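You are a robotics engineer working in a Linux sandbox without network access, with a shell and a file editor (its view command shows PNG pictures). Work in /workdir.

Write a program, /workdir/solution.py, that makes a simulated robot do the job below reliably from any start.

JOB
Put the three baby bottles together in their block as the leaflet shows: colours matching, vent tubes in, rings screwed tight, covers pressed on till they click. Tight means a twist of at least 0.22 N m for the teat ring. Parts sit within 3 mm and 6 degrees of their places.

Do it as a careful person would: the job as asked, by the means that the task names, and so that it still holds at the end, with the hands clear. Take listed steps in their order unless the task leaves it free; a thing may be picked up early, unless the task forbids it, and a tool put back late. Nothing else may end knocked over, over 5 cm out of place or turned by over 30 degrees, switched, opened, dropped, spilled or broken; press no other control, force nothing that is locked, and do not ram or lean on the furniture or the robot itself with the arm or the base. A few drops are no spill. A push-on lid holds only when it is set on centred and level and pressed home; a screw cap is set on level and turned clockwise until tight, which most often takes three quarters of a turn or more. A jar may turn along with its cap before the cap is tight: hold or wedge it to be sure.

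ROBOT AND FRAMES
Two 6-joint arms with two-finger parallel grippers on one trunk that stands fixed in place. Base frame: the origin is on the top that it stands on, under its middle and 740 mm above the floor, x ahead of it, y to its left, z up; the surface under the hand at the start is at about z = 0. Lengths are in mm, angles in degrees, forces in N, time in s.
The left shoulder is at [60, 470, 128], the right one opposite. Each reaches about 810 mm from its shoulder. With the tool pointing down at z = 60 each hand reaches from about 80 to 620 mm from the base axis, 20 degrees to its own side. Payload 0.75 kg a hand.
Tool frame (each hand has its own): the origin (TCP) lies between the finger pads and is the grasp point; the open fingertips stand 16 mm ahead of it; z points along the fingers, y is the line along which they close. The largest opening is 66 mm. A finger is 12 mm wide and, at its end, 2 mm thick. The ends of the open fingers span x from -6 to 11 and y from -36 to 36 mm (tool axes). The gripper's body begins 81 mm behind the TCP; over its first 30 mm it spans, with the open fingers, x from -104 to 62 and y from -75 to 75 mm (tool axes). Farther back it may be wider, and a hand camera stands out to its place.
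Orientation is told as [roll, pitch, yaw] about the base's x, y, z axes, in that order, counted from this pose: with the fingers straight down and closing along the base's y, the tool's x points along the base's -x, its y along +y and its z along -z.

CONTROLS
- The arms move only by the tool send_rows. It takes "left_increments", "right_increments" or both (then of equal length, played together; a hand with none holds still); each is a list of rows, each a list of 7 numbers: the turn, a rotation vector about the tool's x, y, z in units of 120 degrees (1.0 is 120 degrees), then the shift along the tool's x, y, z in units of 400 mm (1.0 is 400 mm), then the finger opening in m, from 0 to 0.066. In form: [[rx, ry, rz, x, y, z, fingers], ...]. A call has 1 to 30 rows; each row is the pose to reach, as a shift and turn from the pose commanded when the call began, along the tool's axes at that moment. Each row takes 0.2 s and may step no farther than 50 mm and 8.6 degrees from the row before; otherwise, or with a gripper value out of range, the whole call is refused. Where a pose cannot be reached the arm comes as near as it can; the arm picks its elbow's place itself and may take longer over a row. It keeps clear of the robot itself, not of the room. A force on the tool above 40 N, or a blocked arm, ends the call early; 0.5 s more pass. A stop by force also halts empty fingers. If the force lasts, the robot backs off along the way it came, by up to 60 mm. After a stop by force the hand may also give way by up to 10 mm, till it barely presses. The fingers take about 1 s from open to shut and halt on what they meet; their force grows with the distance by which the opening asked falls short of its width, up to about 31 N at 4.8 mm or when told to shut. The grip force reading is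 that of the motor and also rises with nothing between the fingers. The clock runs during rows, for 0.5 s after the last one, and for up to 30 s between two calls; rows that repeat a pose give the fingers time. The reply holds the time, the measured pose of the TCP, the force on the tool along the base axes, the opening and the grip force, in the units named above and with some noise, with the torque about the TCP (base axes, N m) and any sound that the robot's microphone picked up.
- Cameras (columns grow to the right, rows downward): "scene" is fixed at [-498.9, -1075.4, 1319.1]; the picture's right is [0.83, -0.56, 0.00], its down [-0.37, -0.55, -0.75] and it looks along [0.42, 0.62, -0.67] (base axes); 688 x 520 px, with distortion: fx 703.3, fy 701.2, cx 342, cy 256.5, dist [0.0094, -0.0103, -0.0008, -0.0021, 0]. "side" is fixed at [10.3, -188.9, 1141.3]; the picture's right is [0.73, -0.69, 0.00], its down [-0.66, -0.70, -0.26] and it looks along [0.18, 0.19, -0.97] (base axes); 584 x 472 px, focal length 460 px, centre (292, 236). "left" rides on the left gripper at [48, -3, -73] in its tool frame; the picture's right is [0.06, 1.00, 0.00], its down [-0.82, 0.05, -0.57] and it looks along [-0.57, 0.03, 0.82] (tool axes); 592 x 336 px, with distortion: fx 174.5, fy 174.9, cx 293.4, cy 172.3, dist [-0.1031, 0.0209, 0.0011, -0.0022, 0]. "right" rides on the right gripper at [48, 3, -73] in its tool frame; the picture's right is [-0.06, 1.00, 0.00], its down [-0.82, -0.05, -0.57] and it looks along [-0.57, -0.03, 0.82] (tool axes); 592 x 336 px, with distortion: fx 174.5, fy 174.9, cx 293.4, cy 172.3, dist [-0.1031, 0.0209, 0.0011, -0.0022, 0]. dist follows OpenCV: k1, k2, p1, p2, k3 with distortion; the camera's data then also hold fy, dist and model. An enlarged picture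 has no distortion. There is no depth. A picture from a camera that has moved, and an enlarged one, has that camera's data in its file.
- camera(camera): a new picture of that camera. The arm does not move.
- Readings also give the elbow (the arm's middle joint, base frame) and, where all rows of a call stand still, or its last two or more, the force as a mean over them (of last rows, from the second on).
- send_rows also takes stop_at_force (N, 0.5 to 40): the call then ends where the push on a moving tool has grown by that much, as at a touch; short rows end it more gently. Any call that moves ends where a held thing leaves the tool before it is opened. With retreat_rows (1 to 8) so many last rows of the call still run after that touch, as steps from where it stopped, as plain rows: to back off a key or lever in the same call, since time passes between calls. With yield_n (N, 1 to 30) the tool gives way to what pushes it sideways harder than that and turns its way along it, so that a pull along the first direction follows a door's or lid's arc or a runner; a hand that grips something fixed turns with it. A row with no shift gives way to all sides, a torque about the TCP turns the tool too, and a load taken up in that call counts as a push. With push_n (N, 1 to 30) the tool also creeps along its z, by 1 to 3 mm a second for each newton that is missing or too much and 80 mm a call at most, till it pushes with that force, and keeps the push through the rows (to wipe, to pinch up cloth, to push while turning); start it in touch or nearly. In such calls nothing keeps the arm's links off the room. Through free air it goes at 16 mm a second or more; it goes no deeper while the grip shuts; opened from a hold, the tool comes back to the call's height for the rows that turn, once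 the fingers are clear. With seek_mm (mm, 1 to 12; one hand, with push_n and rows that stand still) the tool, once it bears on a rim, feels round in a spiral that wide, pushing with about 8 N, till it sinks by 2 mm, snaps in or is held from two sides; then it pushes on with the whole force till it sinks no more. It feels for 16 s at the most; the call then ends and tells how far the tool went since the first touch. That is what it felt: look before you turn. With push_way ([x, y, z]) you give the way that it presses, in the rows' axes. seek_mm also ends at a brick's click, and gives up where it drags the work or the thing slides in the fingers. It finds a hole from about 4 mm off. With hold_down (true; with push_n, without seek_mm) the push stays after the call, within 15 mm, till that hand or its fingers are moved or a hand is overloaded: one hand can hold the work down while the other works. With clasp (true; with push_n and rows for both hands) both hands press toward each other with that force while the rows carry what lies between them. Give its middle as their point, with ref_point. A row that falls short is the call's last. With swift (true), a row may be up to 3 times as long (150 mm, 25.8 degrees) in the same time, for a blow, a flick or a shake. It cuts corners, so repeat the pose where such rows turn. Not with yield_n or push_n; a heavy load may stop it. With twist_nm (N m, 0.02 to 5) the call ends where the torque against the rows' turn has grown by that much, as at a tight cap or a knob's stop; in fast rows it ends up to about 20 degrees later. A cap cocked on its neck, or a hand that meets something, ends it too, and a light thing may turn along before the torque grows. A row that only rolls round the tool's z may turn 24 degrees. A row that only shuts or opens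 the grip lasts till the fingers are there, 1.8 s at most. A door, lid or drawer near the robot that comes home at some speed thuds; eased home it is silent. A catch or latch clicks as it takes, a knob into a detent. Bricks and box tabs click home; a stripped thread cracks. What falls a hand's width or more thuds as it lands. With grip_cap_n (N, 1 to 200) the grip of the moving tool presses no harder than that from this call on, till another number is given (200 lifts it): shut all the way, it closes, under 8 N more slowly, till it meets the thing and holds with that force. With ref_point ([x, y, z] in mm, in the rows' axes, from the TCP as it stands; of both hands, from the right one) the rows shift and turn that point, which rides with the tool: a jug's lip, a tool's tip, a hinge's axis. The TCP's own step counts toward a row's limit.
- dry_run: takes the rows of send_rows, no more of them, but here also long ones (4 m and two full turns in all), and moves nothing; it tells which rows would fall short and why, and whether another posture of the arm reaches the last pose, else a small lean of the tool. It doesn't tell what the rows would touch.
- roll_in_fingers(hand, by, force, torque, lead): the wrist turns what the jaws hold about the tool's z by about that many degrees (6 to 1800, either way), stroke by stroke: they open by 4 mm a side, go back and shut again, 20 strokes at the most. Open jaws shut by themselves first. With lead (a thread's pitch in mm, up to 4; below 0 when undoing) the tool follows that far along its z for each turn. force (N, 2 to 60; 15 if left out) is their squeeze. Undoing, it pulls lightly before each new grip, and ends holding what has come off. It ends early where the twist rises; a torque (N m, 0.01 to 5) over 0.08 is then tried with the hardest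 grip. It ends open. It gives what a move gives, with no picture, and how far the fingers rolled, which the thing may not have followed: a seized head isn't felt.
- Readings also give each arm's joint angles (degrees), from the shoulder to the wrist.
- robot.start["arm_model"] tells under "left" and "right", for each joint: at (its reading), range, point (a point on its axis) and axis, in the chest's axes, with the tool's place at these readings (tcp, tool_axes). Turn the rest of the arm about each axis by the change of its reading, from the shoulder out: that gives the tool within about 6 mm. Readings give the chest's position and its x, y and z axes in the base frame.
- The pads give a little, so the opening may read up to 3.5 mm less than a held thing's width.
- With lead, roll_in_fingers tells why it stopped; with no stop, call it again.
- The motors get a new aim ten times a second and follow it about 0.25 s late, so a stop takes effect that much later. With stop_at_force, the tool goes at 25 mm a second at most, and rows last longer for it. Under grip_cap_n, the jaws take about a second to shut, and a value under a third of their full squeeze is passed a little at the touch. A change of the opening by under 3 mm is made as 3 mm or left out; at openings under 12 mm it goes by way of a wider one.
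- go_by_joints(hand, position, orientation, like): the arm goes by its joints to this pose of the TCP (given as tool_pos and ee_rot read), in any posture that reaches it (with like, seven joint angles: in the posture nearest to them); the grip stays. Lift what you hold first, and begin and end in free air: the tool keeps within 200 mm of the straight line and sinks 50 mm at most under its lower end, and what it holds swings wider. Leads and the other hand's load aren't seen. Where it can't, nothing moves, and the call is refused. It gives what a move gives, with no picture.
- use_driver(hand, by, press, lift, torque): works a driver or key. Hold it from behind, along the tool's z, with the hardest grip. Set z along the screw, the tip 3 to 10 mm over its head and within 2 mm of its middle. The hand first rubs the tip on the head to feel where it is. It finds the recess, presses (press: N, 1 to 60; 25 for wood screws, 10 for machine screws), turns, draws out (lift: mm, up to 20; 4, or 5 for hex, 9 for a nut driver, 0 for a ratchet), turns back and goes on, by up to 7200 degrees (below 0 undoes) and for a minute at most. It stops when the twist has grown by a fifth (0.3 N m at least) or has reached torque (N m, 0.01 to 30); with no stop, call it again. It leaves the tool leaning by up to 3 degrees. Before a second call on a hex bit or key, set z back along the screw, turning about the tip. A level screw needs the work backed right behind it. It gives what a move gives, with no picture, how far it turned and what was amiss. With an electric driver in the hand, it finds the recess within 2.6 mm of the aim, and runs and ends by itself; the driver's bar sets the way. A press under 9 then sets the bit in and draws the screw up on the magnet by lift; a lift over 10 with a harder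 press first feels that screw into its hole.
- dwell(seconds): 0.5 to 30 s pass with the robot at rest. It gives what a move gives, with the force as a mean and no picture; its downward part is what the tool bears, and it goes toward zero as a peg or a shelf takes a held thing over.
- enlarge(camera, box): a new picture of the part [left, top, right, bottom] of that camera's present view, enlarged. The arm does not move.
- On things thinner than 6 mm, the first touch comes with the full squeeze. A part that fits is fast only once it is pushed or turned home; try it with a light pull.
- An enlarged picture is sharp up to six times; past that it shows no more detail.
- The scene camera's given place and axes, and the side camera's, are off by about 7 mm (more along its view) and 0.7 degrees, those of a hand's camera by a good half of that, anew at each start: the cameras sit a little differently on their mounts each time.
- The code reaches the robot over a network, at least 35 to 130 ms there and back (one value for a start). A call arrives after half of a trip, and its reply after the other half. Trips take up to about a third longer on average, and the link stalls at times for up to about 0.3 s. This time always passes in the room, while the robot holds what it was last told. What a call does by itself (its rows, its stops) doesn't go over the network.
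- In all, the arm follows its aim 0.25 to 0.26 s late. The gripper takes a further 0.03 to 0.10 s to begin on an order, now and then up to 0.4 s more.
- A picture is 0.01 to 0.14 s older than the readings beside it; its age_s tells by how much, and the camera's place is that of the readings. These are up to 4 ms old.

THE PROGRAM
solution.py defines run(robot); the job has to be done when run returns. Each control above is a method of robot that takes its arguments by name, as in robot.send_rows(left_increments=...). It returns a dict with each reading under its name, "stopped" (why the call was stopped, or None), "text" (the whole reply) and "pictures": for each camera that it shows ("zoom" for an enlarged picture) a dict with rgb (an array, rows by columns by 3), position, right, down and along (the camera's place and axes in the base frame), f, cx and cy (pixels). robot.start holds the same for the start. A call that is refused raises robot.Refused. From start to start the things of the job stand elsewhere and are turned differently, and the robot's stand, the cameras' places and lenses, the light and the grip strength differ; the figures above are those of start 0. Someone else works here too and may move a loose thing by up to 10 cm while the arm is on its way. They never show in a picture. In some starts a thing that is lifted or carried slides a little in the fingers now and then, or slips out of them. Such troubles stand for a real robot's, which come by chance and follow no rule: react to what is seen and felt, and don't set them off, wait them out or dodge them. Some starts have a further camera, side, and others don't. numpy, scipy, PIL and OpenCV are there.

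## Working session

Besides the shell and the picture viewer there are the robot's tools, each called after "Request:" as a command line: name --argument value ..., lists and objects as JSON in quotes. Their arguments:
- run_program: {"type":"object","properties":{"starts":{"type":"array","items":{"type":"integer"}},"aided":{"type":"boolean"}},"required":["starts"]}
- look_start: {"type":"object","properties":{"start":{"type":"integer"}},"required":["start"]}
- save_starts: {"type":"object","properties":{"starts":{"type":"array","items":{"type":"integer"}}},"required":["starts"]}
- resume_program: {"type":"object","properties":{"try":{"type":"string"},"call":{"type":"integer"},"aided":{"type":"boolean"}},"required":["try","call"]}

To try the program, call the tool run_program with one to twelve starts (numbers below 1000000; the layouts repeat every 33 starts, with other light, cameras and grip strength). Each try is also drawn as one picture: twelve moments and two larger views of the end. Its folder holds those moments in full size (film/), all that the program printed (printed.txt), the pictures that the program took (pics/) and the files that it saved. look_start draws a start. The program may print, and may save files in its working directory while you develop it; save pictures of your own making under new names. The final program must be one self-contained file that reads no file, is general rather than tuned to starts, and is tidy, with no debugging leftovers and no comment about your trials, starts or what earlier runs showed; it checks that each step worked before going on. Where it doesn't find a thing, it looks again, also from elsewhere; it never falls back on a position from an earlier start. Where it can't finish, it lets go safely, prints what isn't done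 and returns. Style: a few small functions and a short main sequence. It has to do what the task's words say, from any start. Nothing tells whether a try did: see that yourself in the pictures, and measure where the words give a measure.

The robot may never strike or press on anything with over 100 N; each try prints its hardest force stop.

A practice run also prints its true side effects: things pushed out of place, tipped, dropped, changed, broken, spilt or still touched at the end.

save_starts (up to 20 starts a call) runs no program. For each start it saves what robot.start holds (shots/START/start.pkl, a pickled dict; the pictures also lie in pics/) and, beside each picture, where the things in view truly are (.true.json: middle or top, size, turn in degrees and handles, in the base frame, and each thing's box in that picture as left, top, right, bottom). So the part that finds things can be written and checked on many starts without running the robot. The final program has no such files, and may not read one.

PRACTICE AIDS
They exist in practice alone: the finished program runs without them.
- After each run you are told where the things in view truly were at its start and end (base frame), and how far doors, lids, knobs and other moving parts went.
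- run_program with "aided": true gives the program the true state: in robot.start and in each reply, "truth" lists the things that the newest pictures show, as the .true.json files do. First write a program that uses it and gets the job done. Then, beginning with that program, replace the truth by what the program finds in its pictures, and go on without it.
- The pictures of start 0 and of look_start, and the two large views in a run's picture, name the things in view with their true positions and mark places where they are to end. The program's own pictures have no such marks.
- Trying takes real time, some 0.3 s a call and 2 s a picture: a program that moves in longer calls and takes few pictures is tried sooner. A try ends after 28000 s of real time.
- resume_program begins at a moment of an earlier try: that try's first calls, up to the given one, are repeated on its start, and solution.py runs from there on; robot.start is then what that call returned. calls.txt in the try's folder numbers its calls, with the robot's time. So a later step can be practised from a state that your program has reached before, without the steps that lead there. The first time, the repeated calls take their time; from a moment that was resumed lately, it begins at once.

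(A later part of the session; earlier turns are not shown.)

View /workdir/v/a.png

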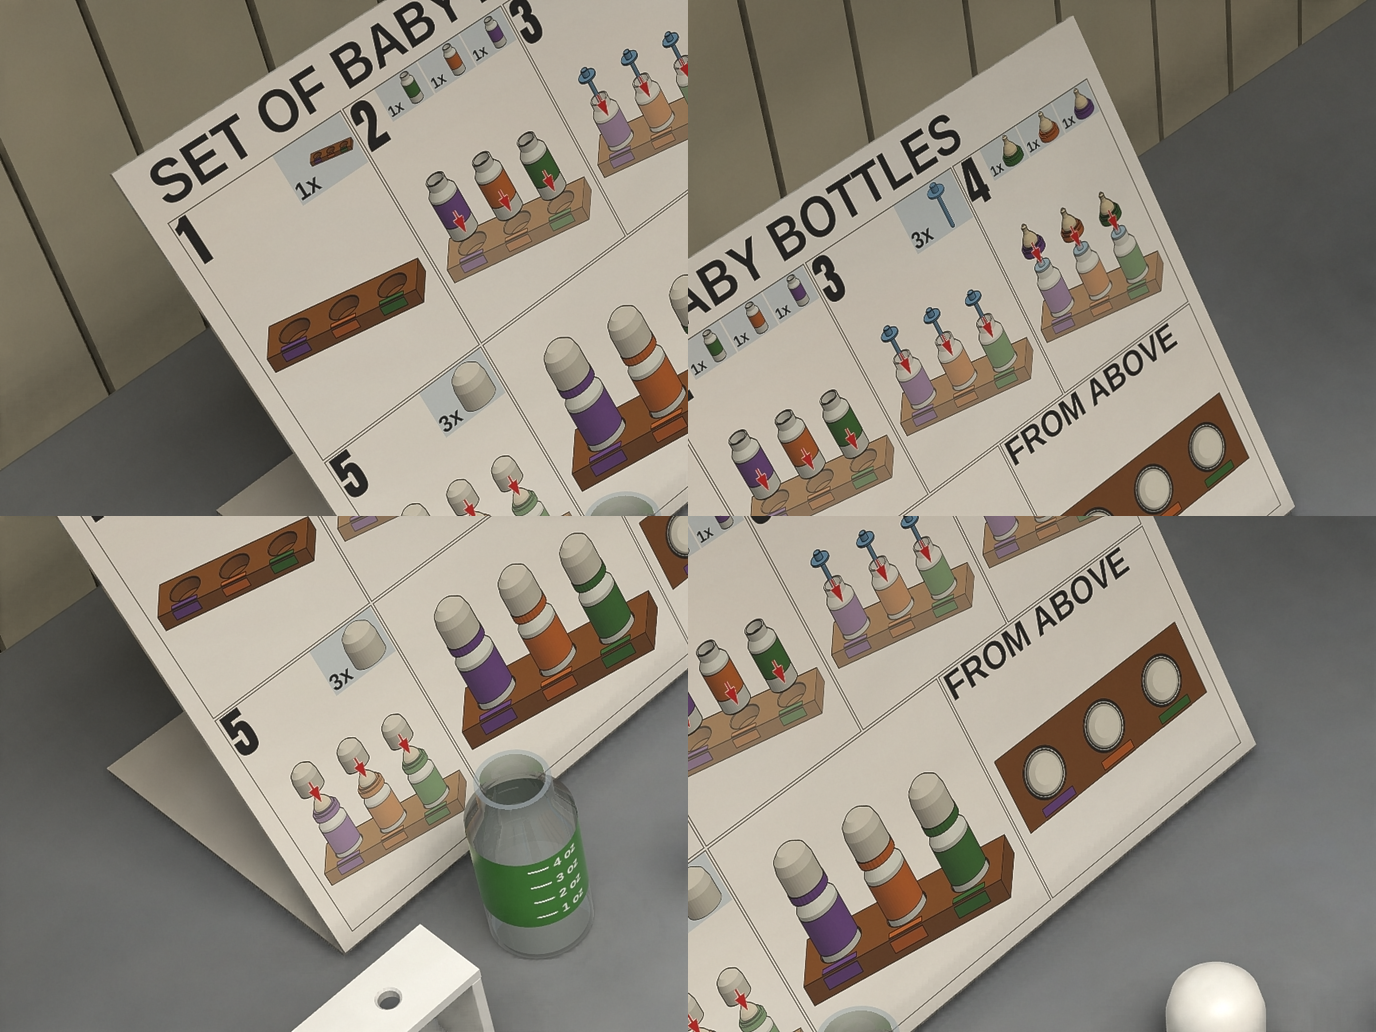

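View /workdir/v/b.png

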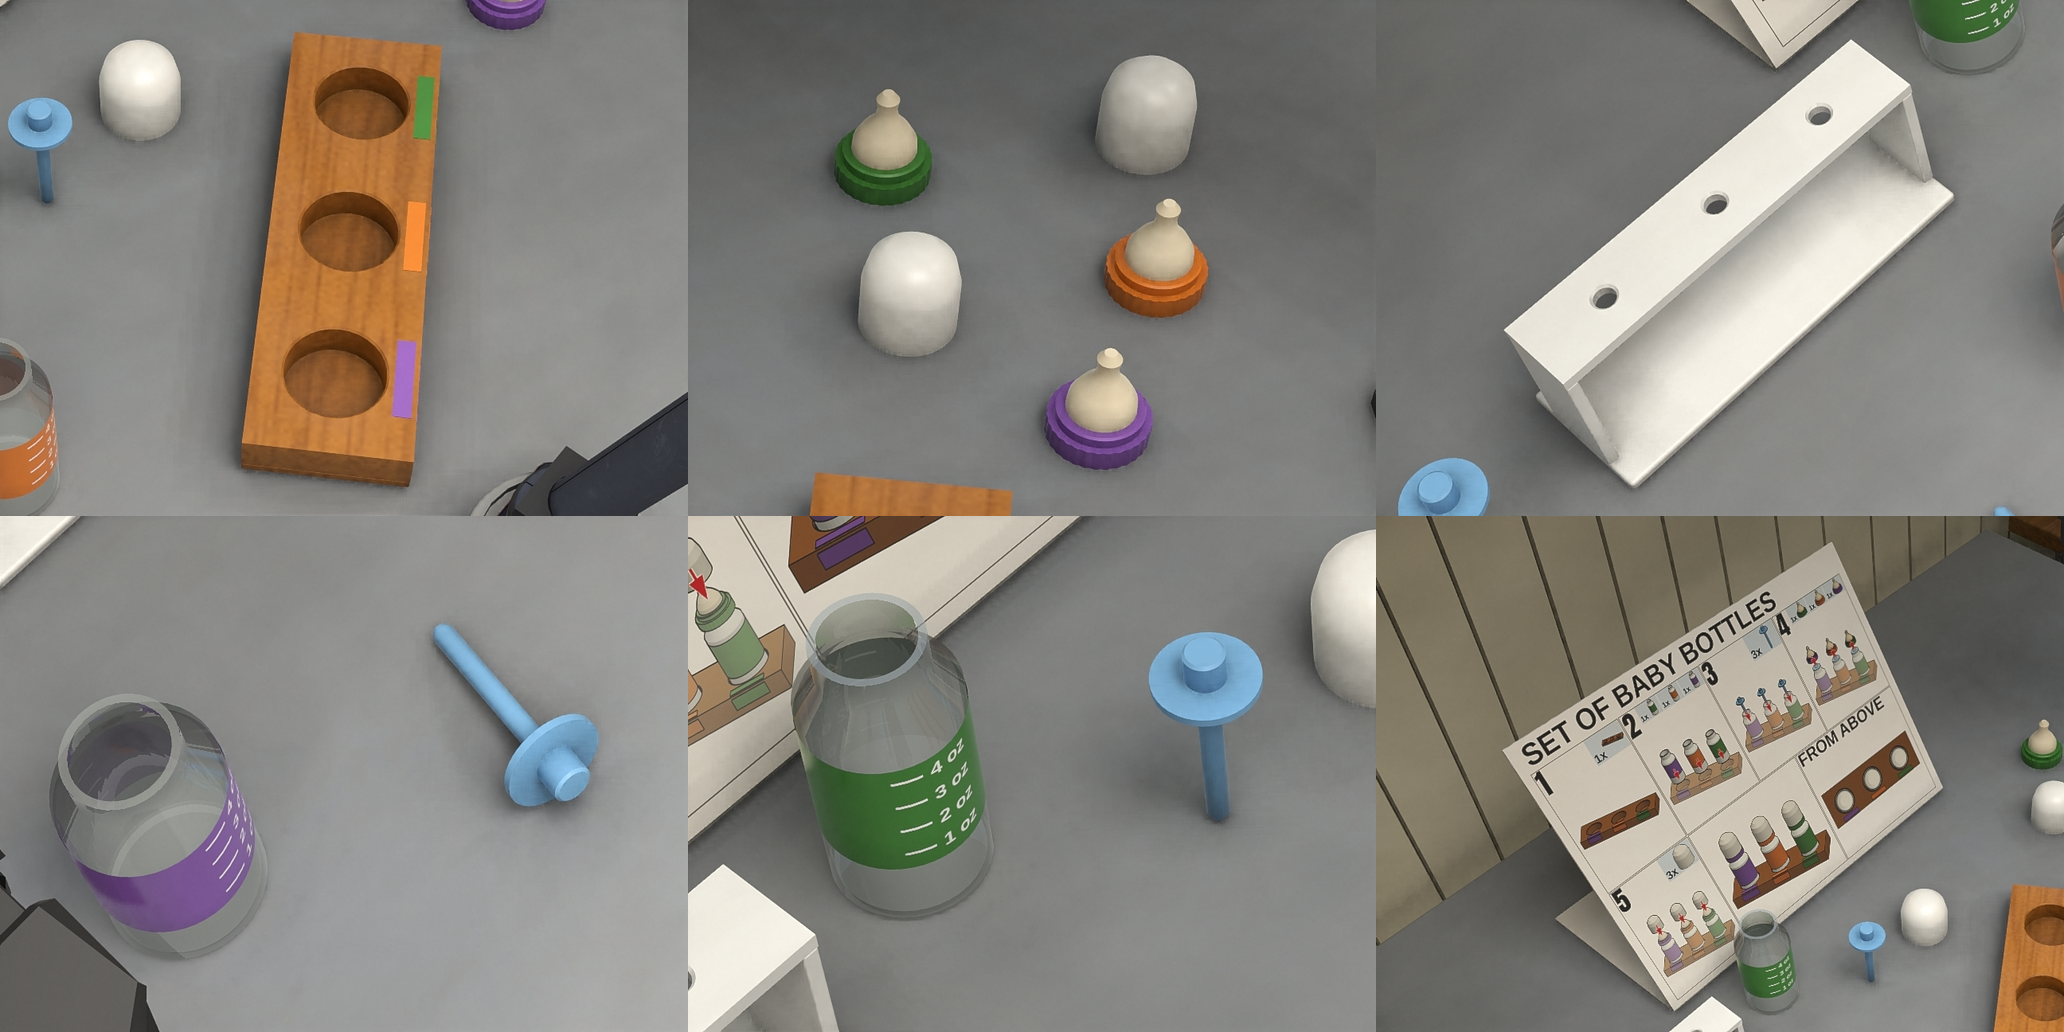

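```bash
cd /workdir; cat > dev/lib0.py <<'E'
import numpy as np, cv2, pickle, time
from scipy.spatial.transform import Rotation as Rot
DOWN=np.diag([-1.,1,-1])
def rv(v): return Rot.from_rotvec(np.asarray(v,float),degrees=True).as_matrix()
def vr(R): return Rot.from_matrix(R).as_rotvec(degrees=True)
def rpy(r): return Rot.from_euler('xyz',r,degrees=True).as_matrix()@DOWN
def ori(yaw=0,pitch=0,roll=0): return rpy([roll,pitch,yaw])
LOG=[]
class Arm:
    def __init__(s,robot,side):
        s.robot=robot; s.side=side; s.gap=.066; s.take(robot.start); s.cp=s.p.copy(); s.cR=s.R.copy()
    def take(s,r):
        s.r=r
        s.p=np.array(r[s.side+'_tool_pos']); s.R=rpy(r[s.side+'_ee_rot']); s.q=np.array(r[s.side+'_joint angles']); s.F=np.array(r[s.side+'_wrist_force']); s.T=np.array(r[s.side+'_torque'])
        s.g=r[s.side+'_finger_gap']; s.gf=r[s.side+'_grasp_force']
    def send(s,rows,**k):
        t=time.time()
        r=s.robot.send_rows(**{s.side+'_increments':[[float(x) for x in w] for w in rows]},**k)
        s.take(r); s.dt=time.time()-t; LOG.append(r)
        return r
    def rel(s,d=(0,0,0),w=(0,0,0),step=30,astep=7,hold=0,**k):
        d=s.R.T@np.array(d,float); w=s.R.T@np.array(w,float)
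        n=max(1,int(np.ceil(max(np.linalg.norm(d)/step,np.linalg.norm(w)/astep))))
        m=int(np.ceil(n/(30-hold)))
        if m>1:
            D=s.R@d;W=s.R@w
            for i in range(m): r=s.rel(D/m*.9999,W/m*.9999,step,astep,hold,**k)
            return r
        rows=[[*(w*i/n/120),*(d*i/n/400),s.gap] for i in range(1,n+1)]
        return s.send(rows+rows[-1:]*hold,**k)
    def go(s,p,R=None,it=1,**k):
        for i in range(it):
            r=s.rel(np.array(p)-s.p,vr(R@s.R.T) if R is not None else (0,0,0),**k)
        return r
    def grip(s,g,n=1,**k):
        s.gap=g/1000; return s.send([[0]*6+[s.gap]]*n,**k)
    def show(s,tag=''):
        r=s.r
        print(tag,'t',r['clock'],s.side[0],s.p,r[s.side+'_ee_rot'],'F',s.F,'T',s.T,'g',s.g,s.gf,'q',s.q,r['stopped'],'%.1fs'%getattr(s,'dt',0),list(r.get('pictures',{})))
E
cat > solution.py <<'E'
import sys; sys.path.insert(0,'/workdir/dev')
from lib0 import *
def run(robot):
    L=Arm(robot,'left'); R=Arm(robot,'right')
    r=L.rel((0,0,20)); print(r['text']); print(r.keys()); L.show()
    for i in range(3): L.go((300,200,250),ori(-40)); L.show()
    for i in range(8): L.rel((1,0,0)); L.show('x1')
    for i in range(8): L.rel((-1,0,0)); L.show('x-1')
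    for i in range(6): L.rel((0,1,0)); L.show('y1')
    for i in range(6): L.rel((0,0,-1)); L.show('z-1')
    for i in range(6): L.rel((0,0,1)); L.show('z1')
    t=time.time(); r=robot.camera(camera='left'); print(time.time()-t,r['text'],r.keys())
    t=time.time(); r=robot.dwell(seconds=1); print(time.time()-t,r['text'],r.keys())
    t=time.time(); r=robot.dry_run(left_increments=[[0,0,0,0,-1.5,0,.066]]); print(time.time()-t,r['text'],r.keys())
    t=time.time(); r=robot.go_by_joints(hand='left',position=[400,470,250],orientation=[0,0,0]); print(time.time()-t,r['text'],r.keys())
    L.take(r)
    L.grip(0);L.show()
    L.grip(20);L.show()
    L.grip(66);L.show()
E
```

```text
(no output)
```

Request:
run_program --starts '[4]' --aided true

```text
start 4: the program ran to its end; ended at 39 s after 45 calls; force stops 0; side effects: none; picture: runs/004_start4/film.png
truly, at the start (base frame, mm): bottle block middle [208.0, -102.0, 15.0], turned -57.0 degrees; vented bottle middle [240.0, 350.0, 56.0], turned 28.0 degrees; vent tube middle [388.0, 393.0, 43.0], turned -8.0 degrees; vented bottle middle [258.0, 128.0, 56.0], turned -170.0 degrees; vent tube middle [370.0, -23.0, 43.0], turned 84.0 degrees; vented bottle middle [436.0, 55.0, 56.0], turned 166.0 degrees; vent tube middle [197.0, 240.0, 12.0], turned 75.0 degrees; teat ring middle [253.0, -329.0, 27.0], turned 177.0 degrees; teat cover middle [367.0, -330.0, 25.0], turned 167.0 degrees; teat ring middle [289.0, -431.0, 27.0], turned -161.0 degrees; teat cover middle [373.0, -111.0, 25.0], turned -163.0 degrees; teat ring middle [442.0, -408.0, 27.0], turned 157.0 degrees; teat cover middle [352.0, -513.0, 25.0], turned -89.0 degrees; tube stand middle [405.0, 230.0, 42.0], turned -90.0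 degrees; spare teats box middle [725.0, 420.0, 75.0], turned -83.0 degrees; bottle leaflet middle [590.0, -74.0, 133.0], turned -90.0 degrees
truly, at the end (base frame, mm): bottle block middle [208.0, -102.0, 15.0], turned -57.0 degrees; vented bottle middle [240.0, 350.0, 56.0], turned 28.0 degrees; vent tube middle [388.0, 393.0, 43.0], turned -8.0 degrees; vented bottle middle [258.0, 128.0, 56.0], turned -170.0 degrees; vent tube middle [370.0, -23.0, 43.0], turned 84.0 degrees; vented bottle middle [436.0, 55.0, 56.0], turned 166.0 degrees; vent tube middle [197.0, 240.0, 12.0], turned 75.0 degrees; teat ring middle [253.0, -329.0, 27.0], turned 177.0 degrees; teat cover middle [367.0, -330.0, 25.0], turned 167.0 degrees; teat ring middle [289.0, -431.0, 27.0], turned -161.0 degrees; teat cover middle [373.0, -111.0, 25.0], turned -163.0 degrees; teat ring middle [442.0, -408.0, 27.0], turned 157.0 degrees; teat cover middle [352.0, -513.0, 25.0], turned -89.0 degrees; tube stand middle [405.0, 230.0, 42.0], turned -90.0 degrees; spare teats box middle [725.0, 420.0, 75.0], turned -83.0 degrees; bottle leaflet middle [590.0, -74.0, 133.0], turned -90.0 degrees

right_mean force: [0.36, -0.13, 0.08]
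right_torque: [0.02, 0.02, 0.0]
right_finger_gap: 66.0
right_grasp_force: 0.1
right_joint angles: [11.5, -6.8, 0.0, 89.7, -0.1, 98.1, 11.5]
right_elbow: [82.9, -465.0, 433.0]
chest position: [-0.0, 0.0, 128.1]
chest axes: [[1.0, 0.0, 0.0], [0.0, 1.0, 0.0], [0.0, 0.0, 1.0]] dict_keys(['stopped', 'text', 'clock', 'left_tool_pos', 'left_ee_rot', 'left_wrist_force', 'left_mean force', 'left_torque', 'left_finger_gap', 'left_grasp_force', 'left_joint angles', 'left_elbow', 'right_tool_pos', 'right_ee_rot', 'right_wrist_force', 'right_mean force', 'right_torque', 'right_finger_gap', 'right_grasp_force', 'right_joint angles', 'right_elbow', 'chest position', 'chest axes', 'truth', 'pictures'])
0.4226112365722656 left hand would fall short: row 1 (row 1: the arm is stretched; short by 281.0 mm and 0.0 degrees; no clear posture reaches the last pose from here) dict_keys(['stopped', 'text', 'left hand would fall short', 'truth', 'pictures'])
1.4816913604736328 clock: 34.1
left_tool_pos: [402.4, 468.8, 242.6]
left_ee_rot: [0.1, 1.4, 0.0]
left_wrist_force: [8.7, -1.3, 3.8]
left_torque: [0.05, 0.04, 0.1]
left_finger_gap: 66.0
left_grasp_force: 0.1
left_joint angles: [0.2, -2.3, 0.0, 89.9, -0.1, 93.7, 0.2]
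left_elbow: [108.2, 470.0, 430.2]
right_tool_pos: [371.7, -407.1, 269.9]
right_ee_rot: [-0.3, 0.9, -0.1]
right_wrist_force: [-0.2, -0.1, -0.1]
right_torque: [0.0, -0.01, -0.01]
right_finger_gap: 66.0
right_grasp_force: 0.1
right_joint angles: [11.5, -6.8, 0.0, 89.7, -0.1, 98.1, 11.5]
right_elbow: [82.9, -465.0, 433.0]
chest position: [-0.0, 0.0, 128.1]
chest axes: [[1.0, 0.0, 0.0], [0.0, 1.0, 0.0], [0.0, 0.0, 1.0]] dict_keys(['stopped', 'text', 'clock', 'left_tool_pos', 'left_ee_rot', 'left_wrist_force', 'left_torque', 'left_finger_gap', 'left_grasp_force', 'left_joint angles', 'left_elbow', 'right_tool_pos', 'right_ee_rot', 'right_wrist_force', 'right_torque', 'right_finger_gap', 'right_grasp_force', 'right_joint angles', 'right_elbow', 'chest position', 'chest axes', 'truth', 'pictures'])
 t 35.7 l [401.6 468.9 242.2] [0.0, 1.4, 0.0] F [ 5.8 -0.6  3. ] T [ 0.03 -0.01  0.08] g 0.0 23.0 q [ 0.2 -2.4  0.  90.2  0.  93.7  0.2] None 1.2s []
 t 37.7 l [402.8 469.6 242.2] [0.2, 1.1, 0.0] F [0.5 0.2 0.4] T [-0.04  0.02 -0.1 ] g 20.0 0.0 q [ 0.2 -2.4  0.  90.2 -0.2 93.4  0.2] None 1.4s []
 t 39.0 l [402.7 468.9 242.1] [0.1, 1.1, 0.0] F [-1.4 -0.7 -0.3] T [ 0.08 -0.01  0.  ] g 66.0 0.1 q [ 0.2 -2.4  0.  90.2  0.  93.4  0.2] None 1.5s []
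```

```bash
cd /workdir; cut -c1-260 runs/004_start4/printed.txt | head -75; ls runs/004_start4/pics
```

```text
clock: 0.8
left_tool_pos: [393.7, 471.5, 281.6]
left_ee_rot: [0.2, 1.2, -0.1]
left_wrist_force: [-7.8, 0.2, -6.2]
left_torque: [0.04, -0.07, -0.07]
left_finger_gap: 66.0
left_grasp_force: 0.1
left_joint angles: [-0.1, -3.3, 0.0, 83.6, -0.2, 100.9, -0.4]
left_elbow: [102.0, 469.9, 431.2]
right_tool_pos: [371.8, -407.0, 269.8]
right_ee_rot: [-0.3, 1.0, -0.1]
right_wrist_force: [0.5, -0.2, 0.2]
right_torque: [0.0, 0.03, -0.02]
right_finger_gap: 66.0
right_grasp_force: 0.0
right_joint angles: [11.5, -6.7, 0.0, 89.7, -0.1, 98.1, 11.5]
right_elbow: [82.9, -465.0, 433.0]
left joints allow a turn about the tool's z of: [170.0, -170.0]
chest position: [-0.0, 0.0, 128.1]
chest axes: [[1.0, 0.0, 0.0], [0.0, 1.0, 0.0], [0.0, 0.0, 1.0]]
dict_keys(['stopped', 'text', 'clock', 'left_tool_pos', 'left_ee_rot', 'left_wrist_force', 'left_torque', 'left_finger_gap', 'left_grasp_force', 'left_joint angles', 'left_elbow', 'right_tool_pos', 'right_ee_rot', 'right_wrist_force', 'right_torque', 'right_fi
 t 0.8 l [393.7 471.5 281.6] [0.2, 1.2, -0.1] F [-7.8  0.2 -6.2] T [ 0.04 -0.07 -0.07] g 66.0 0.1 q [-1.000e-01 -3.300e+00  0.000e+00  8.360e+01 -2.000e-01  1.009e+02
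 -4.000e-01] None 0.9s []
 t 3.4 l [300.3 203.9 247.1] [0.6, 0.4, -40.0] F [-5.8  5.1 -4.4] T [ 0.11  0.04 -0.05] g 66.0 0.1 q [48.2  0.2  0.  86.2 -0.5 94.2  8.1] None 2.8s []
 t 4.3 l [301.1 199.9 250.4] [0.1, 0.0, -40.0] F [-4.2  6.  -3.1] T [ 0.   -0.08 -0.09] g 66.0 0.1 q [48.3  0.7  0.  85.  -0.1 94.4  8.3] None 0.8s []
 t 5.1 l [300.9 199.1 250.7] [0.1, 0.0, -39.9] F [-4.2  6.2 -3.3] T [ 0.05  0.05 -0.09] g 66.0 0.0 q [48.5  0.8  0.  84.8 -0.1 94.5  8.5] None 0.4s []
x1 t 5.8 l [300.9 198.9 250.8] [0.1, -0.1, -39.9] F [-4.2  5.5 -3.8] T [ 0.01  0.05 -0.06] g 66.0 0.0 q [48.5  0.8  0.  84.8 -0.1 94.5  8.5] None 0.9s []
x1 t 6.6 l [301.2 198.1 250.2] [0.1, 0.0, -39.9] F [-5.3  6.5 -4.5] T [-0.03  0.   -0.04] g 66.0 0.0 q [48.5  1.   0.  84.6 -0.1 94.5  8.5] None 0.6s []
x1 t 7.3 l [302.1 197.3 250.6] [0.1, -0.1, -39.9] F [-5.5  6.1 -5.4] T [-0.07 -0.07  0.  ] g 66.0 0.0 q [48.5  1.1  0.  84.4 -0.1 94.5  8.5] None 0.5s []
x1 t 8.1 l [302.3 197.2 251. ] [0.1, -0.1, -39.9] F [-6.   5.5 -5.9] T [-0.07 -0.03  0.06] g 66.0 0.1 q [48.5  1.2  0.  84.2 -0.1 94.6  8.5] None 0.5s []
x1 t 8.8 l [302.3 197.  251.1] [0.1, -0.1, -39.9] F [-6.5  5.6 -5.6] T [-0.07 -0.03  0.06] g 66.0 0.0 q [48.5  1.2  0.  84.2 -0.1 94.6  8.5] None 0.5s []
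x1 t 9.6 l [302.7 196.3 250.5] [0.1, 0.1, -40.0] F [-7.   5.9 -5.5] T [0.05 0.03 0.09] g 66.0 0.0 q [48.5  1.4  0.  84.  -0.1 94.7  8.4] None 0.5s []
x1 t 10.4 l [304.2 196.1 250.8] [0.1, -0.1, -40.1] F [-5.9  6.5 -4.9] T [-0.09 -0.03  0.11] g 66.0 0.1 q [48.4  1.6  0.  83.7 -0.1 94.7  8.3] None 0.5s []
x1 t 11.1 l [305.2 195.5 251.2] [0.1, -0.1, -40.1] F [-6.7  5.8 -5.8] T [-0.1   0.    0.08] g 66.0 0.1 q [48.3  1.8  0.  83.4 -0.1 94.8  8.2] None 0.8s []
x-1 t 11.9 l [305.4 195.5 251.3] [0.1, -0.1, -40.1] F [-3.1  2.  -1.8] T [0.03 0.05 0.1 ] g 66.0 0.2 q [48.3  1.8  0.  83.4 -0.1 94.8  8.1] None 0.5s []
x-1 t 12.6 l [305.5 195.4 251.3] [0.1, -0.1, -40.1] F [-1.   0.5  0. ] T [0.05 0.09 0.07] g 66.0 0.0 q [48.3  1.8  0.  83.4 -0.1 94.7  8.1] None 0.5s []
x-1 t 13.4 l [305.5 195.4 251.3] [0.1, -0.1, -40.1] F [-0.3  0.6 -0.4] T [0.07 0.05 0.  ] g 66.0 0.0 q [48.3  1.8  0.  83.4 -0.1 94.7  8.1] None 0.6s []
x-1 t 14.1 l [305.6 195.4 251.3] [0.1, -0.2, -40.1] F [ 1.3 -1.4  2. ] T [ 0.03  0.05 -0.06] g 66.0 0.0 q [48.3  1.8  0.  83.4 -0.1 94.7  8.1] None 0.5s []
x-1 t 14.9 l [305.6 195.3 251.3] [0.1, -0.2, -40.1] F [ 5.9 -4.9  3.6] T [ 0.09  0.05 -0.1 ] g 66.0 0.1 q [48.3  1.8  0.  83.4 -0.1 94.7  8.1] None 0.5s []
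x-1 t 15.7 l [305.5 195.3 251.2] [0.1, -0.2, -40.1] F [ 4.7 -4.1  3.4] T [-0.03 -0.03 -0.07] g 66.0 0.0 q [48.3  1.8  0.  83.4 -0.1 94.7  8.1] None 0.6s []
x-1 t 16.4 l [305.  195.3 250.4] [0.1, 0.0, -39.9] F [ 6.7 -6.7  5. ] T [-0.01  0.01 -0.1 ] g 66.0 0.0 q [48.3  1.8  0.  83.6 -0.1 94.7  8.3] None 0.8s []
x-1 t 17.2 l [304.  196.  249.7] [0.1, 0.1, -39.9] F [ 6.6 -6.1  3.5] T [ 0.04  0.08 -0.1 ] g 66.0 0.1 q [48.4  1.7  0.  83.9 -0.1 94.6  8.4] None 0.5s []
y1 t 17.9 l [303.8 195.9 249.7] [0.2, 0.1, -39.9] F [ 5.9 -6.4  2.8] T [ 0.02 -0.01 -0.06] g 66.0 0.0 q [48.4  1.6  0.  83.9 -0.1 94.6  8.4] None 0.4s []
y1 t 18.7 l [303.1 196.6 250.1] [0.1, 0.0, -39.9] F [ 5.8 -6.7  4.6] T [ 0.05  0.08 -0.07] g 66.0 0.1 q [48.4  1.5  0.  84.1 -0.1 94.6  8.4] None 0.4s []
y1 t 19.4 l [303.1 196.6 250. ] [0.1, 0.0, -39.9] F [ 6.5 -6.9  3.6] T [ 0.07  0.05 -0.04] g 66.0 0.0 q [48.4  1.5  0.  84.1 -0.1 94.6  8.4] None 0.4s []
y1 t 20.2 l [302.6 197.1 250.4] [0.1, 0.0, -39.9] F [ 6.4 -6.5  4. ] T [-0.04  0.03  0.03] g 66.0 0.0 q [48.4  1.3  0.  84.2 -0.1 94.6  8.4] None 0.4s []
y1 t 20.9 l [302.6 197.3 250.6] [0.1, 0.0, -39.9] F [ 5.4 -6.9  4.8] T [0.   0.02 0.11] g 66.0 0.1 q [48.4  1.2  0.  84.3 -0.1 94.6  8.4] None 0.9s []
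y1 t 21.7 l [302.5 197.4 250.6] [0.1, 0.0, -39.9] F [ 5.7 -7.3  4. ] T [-0.03  0.01  0.1 ] g 66.0 0.0 q [48.4  1.2  0.  84.3 -0.1 94.6  8.4] None 1.1s []
z-1 t 22.5 l [301.7 198.5 249.7] [0.2, 0.1, -39.9] F [ 6.7 -6.7  3.4] T [0.06 0.07 0.1 ] g 66.0 0.1 q [48.4  1.   0.  84.7 -0.1 94.5  8.4] None 0.5s []
z-1 t 23.2 l [301.3 198.6 248.9] [0.2, 0.1, -39.9] F [ 6.  -7.5  4.4] T [0.04 0.05 0.1 ] g 66.0 0.1 q [48.4  0.9  0.  84.9 -0.1 94.3  8.4] None 0.5s []
z-1 t 24.0 l [301.4 198.8 246.9] [0.2, 0.1, -39.9] F [ 5.2 -6.7  4. ] T [0.05 0.07 0.07] g 66.0 0.0 q [48.4  0.9  0.  85.4 -0.1 93.9  8.4] None 0.7s []
z-1 t 24.7 l [301.3 198.8 246.2] [0.2, 0.1, -39.9] F [ 5.5 -7.8  4.3] T [0.07 0.07 0.08] g 66.0 0.0 q [48.4  0.9  0.  85.5 -0.1 93.8  8.4] None 0.7s []
z-1 t 25.5 l [301.5 198.6 246.1] [0.1, 0.0, -39.9] F [ 4.4 -5.9  3.8] T [0.07 0.07 0.1 ] g 66.0 0.0 q [48.4  0.9  0.  85.6 -0.1 93.7  8.4] None 0.4s []
z-1 t 26.2 l [301.5 198.8 244.6] [0.1, 0.0, -39.9] F [ 5.9 -7.3  3.7] T [0.06 0.06 0.09] g 66.0 0.1 q [48.4  0.8  0.  85.8 -0.1 93.4  8.4] None 0.6s []
z1 t 27.0 l [301.4 198.8 244.5] [0.2, 0.0, -39.9] F [ 5.3 -5.9  2.7] T [-0.02 -0.03  0.09] g 66.0 0.0 q [48.4  0.8  0.  85.9 -0.1 93.4  8.4] None 0.7s []
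z1 t 27.8 l [301.  199.4 244.7] [0.2, 0.2, -39.9] F [ 0.7 -2.7 -0.4] T [-0.02 -0.03  0.08] g 66.0 0.1 q [48.4  0.8  0.  85.9 -0.1 93.6  8.4] None 0.5s []
z1 t 28.5 l [300.6 199.9 244.8] [0.2, 0.4, -39.9] F [ 0.7 -2.9 -0.4] T [-0.07 -0.05  0.09] g 66.0 0.0 q [48.4  0.8  0.  85.9 -0.1 93.8  8.4] None 0.6s []
z1 t 29.3 l [300.1 200.5 245.1] [0.2, 0.6, -39.9] F [-0.7 -1.3 -3.6] T [-0.07 -0.06  0.08] g 66.0 0.0 q [48.4  0.8  0.  85.8 -0.1 94.   8.4] None 0.6s []
z1 t 30.0 l [299.8 200.8 245.6] [0.3, 0.7, -39.9] F [-2.6  2.5 -4.8] T [-0.05 -0.02  0.09] g 66.0 0.1 q [48.4  0.8  0.  85.8 -0.1 94.3  8.4] None 0.6s []
z1 t 30.8 l [299.4 201.3 246.4] [0.3, 0.8, -39.9] F [-2.2  0.9 -5.2] T [-0.05 -0.06  0.1 ] g 66.0 0.1 q [48.4  0.8  0.  85.6 -0.1 94.5  8.4] None 0.6s []
0.5888152122497559 taken dict_keys(['stopped', 'text', 'taken', 'truth', 'pictures'])
1.1369285583496094 clock: 32.4
left_tool_pos: [299.6, 201.3, 246.7]
left_ee_rot: [0.3, 0.7, -39.9]
left_wrist_force: [-1.3, -0.7, -2.3]
left_mean force: [-0.7, -0.06, -3.73]
left_torque: [-0.02, -0.03, 0.09]
left_finger_gap: 66.0
left_grasp_force: 0.0
left_joint angles: [48.4, 0.8, 0.0, 85.5, -0.1, 94.5, 8.4]
left_elbow: [102.0, 422.9, 427.1]
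right_tool_pos: [371.7, -407.2, 269.9]
right_ee_rot: [-0.3, 1.0, -0.1]
right_wrist_force: [0.5, 0.1, 0.0]
right_mean force: [0.36, -0.13, 0.08]
000_left.json
000_left.png
000_right.json
000_right.png
000_scene.json
000_scene.png
000_side.json
000_side.png
044_left.json
044_left.png
```

```bash
cd /workdir; cat >> dev/lib0.py <<'E'
np.set_printoptions(precision=1,suppress=True,linewidth=200)
def Rx(a): return rv([a,0,0])
def Ry(a): return rv([0,a,0])
def Rz(a): return rv([0,0,a])
SG={'left':np.array([-1,1,1,-1,1,-1.]),'right':np.ones(6)}
SH={'left':np.array([60,470,128.]),'right':np.array([60,-470,128.])}
def q6(q): return np.delete(np.array(q,float),2) if len(q)==7 else np.array(q,float)
def fk(side,q):
    q=q6(q)*SG[side]
    R=Rz(q[0])@Ry(q[1]); e=SH[side]+R@[59.55,0,300]; R=R@Ry(q[2]-90); w=e+R@[300,0,0]
    R=R@Rx(q[3])@Ry(q[4])@Rx(q[5])@Ry(-90)@DOWN
    return w+199.7*R[:,2],R
def ik(side,p,R):
    w=np.array(p)-199.7*R[:,2]-SH[side]
    a=np.degrees(np.arctan2(w[1],w[0])); r=np.hypot(w[0],w[1]); d=np.linalg.norm(w); L=np.hypot(59.55,300); off=np.degrees(np.arctan2(59.55,300))
    c=(d*d-L*L-9e4)/(600*L)
    if abs(c)>1: return None
    b=np.arccos(c); up=np.degrees(np.arctan2(r,w[2])-np.arctan2(300*np.sin(b),L+300*np.cos(b)))
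    q2=up-off; q4=np.degrees(b)+off
    M=(Rz(a)@Ry(q2+q4-90)).T@R@DOWN@Ry(90)
    e=Rot.from_matrix(M).as_euler('XYX',degrees=True)
    if abs(e[0])>90: e=np.array([e[0]-180*np.sign(e[0]),-e[1],e[2]-180*np.sign(e[2])])
    return np.array([a,q2,q4,*e])*SG[side]
E
cat > solution.py <<'E'
import sys; sys.path.insert(0,'/workdir/dev')
from lib0 import *
def run(robot):
    rng=np.random.default_rng(1)
    A={s:Arm(robot,s) for s in('left','right')}
    for a in A.values():
        print(fk(a.side,a.q)[0],a.p,ik(a.side,a.p,a.R),a.q)
        a.go((a.p[0]-20,a.p[1],300),a.R)
        a.go((330,470*np.sign(SH[a.side][1]),300),ori(0))
    data=[]
    for side,a in A.items():
        sg=np.sign(SH[side][1])
        n=0
        while n<24:
            p=np.array([rng.uniform(170,380),sg*rng.uniform(-40,380),rng.uniform(165,260)])
            az=np.degrees(np.arctan2(*(p-SH[side])[1::-1]))
            R=Rz(az)@Ry(rng.uniform(-25,10))@Rx(rng.uniform(-12,12))@Rz(rng.uniform(-70,70))@DOWN
            q=ik(side,p,R)
            if q is None or q[2]<25 or q[4]>120 or np.hypot(*(p-SH[side])[:2])<220: continue
            n+=1
            a.go(p,R,hold=1); 
            r0=a.r
            pic=robot.camera(camera=side)['pictures'][side]
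            z=robot.enlarge(camera=side,box=[148,0,444,168])
            data.append(dict(side=side,r=r0,pic=pic,zoom=z['pictures']['zoom'],truth=z['truth']))
            a.show()
        a.go((330,470*sg,300),ori(0))
    pickle.dump((robot.start,data,LOG),open('data.pkl','wb'))
E
```

```text
(no output)
```

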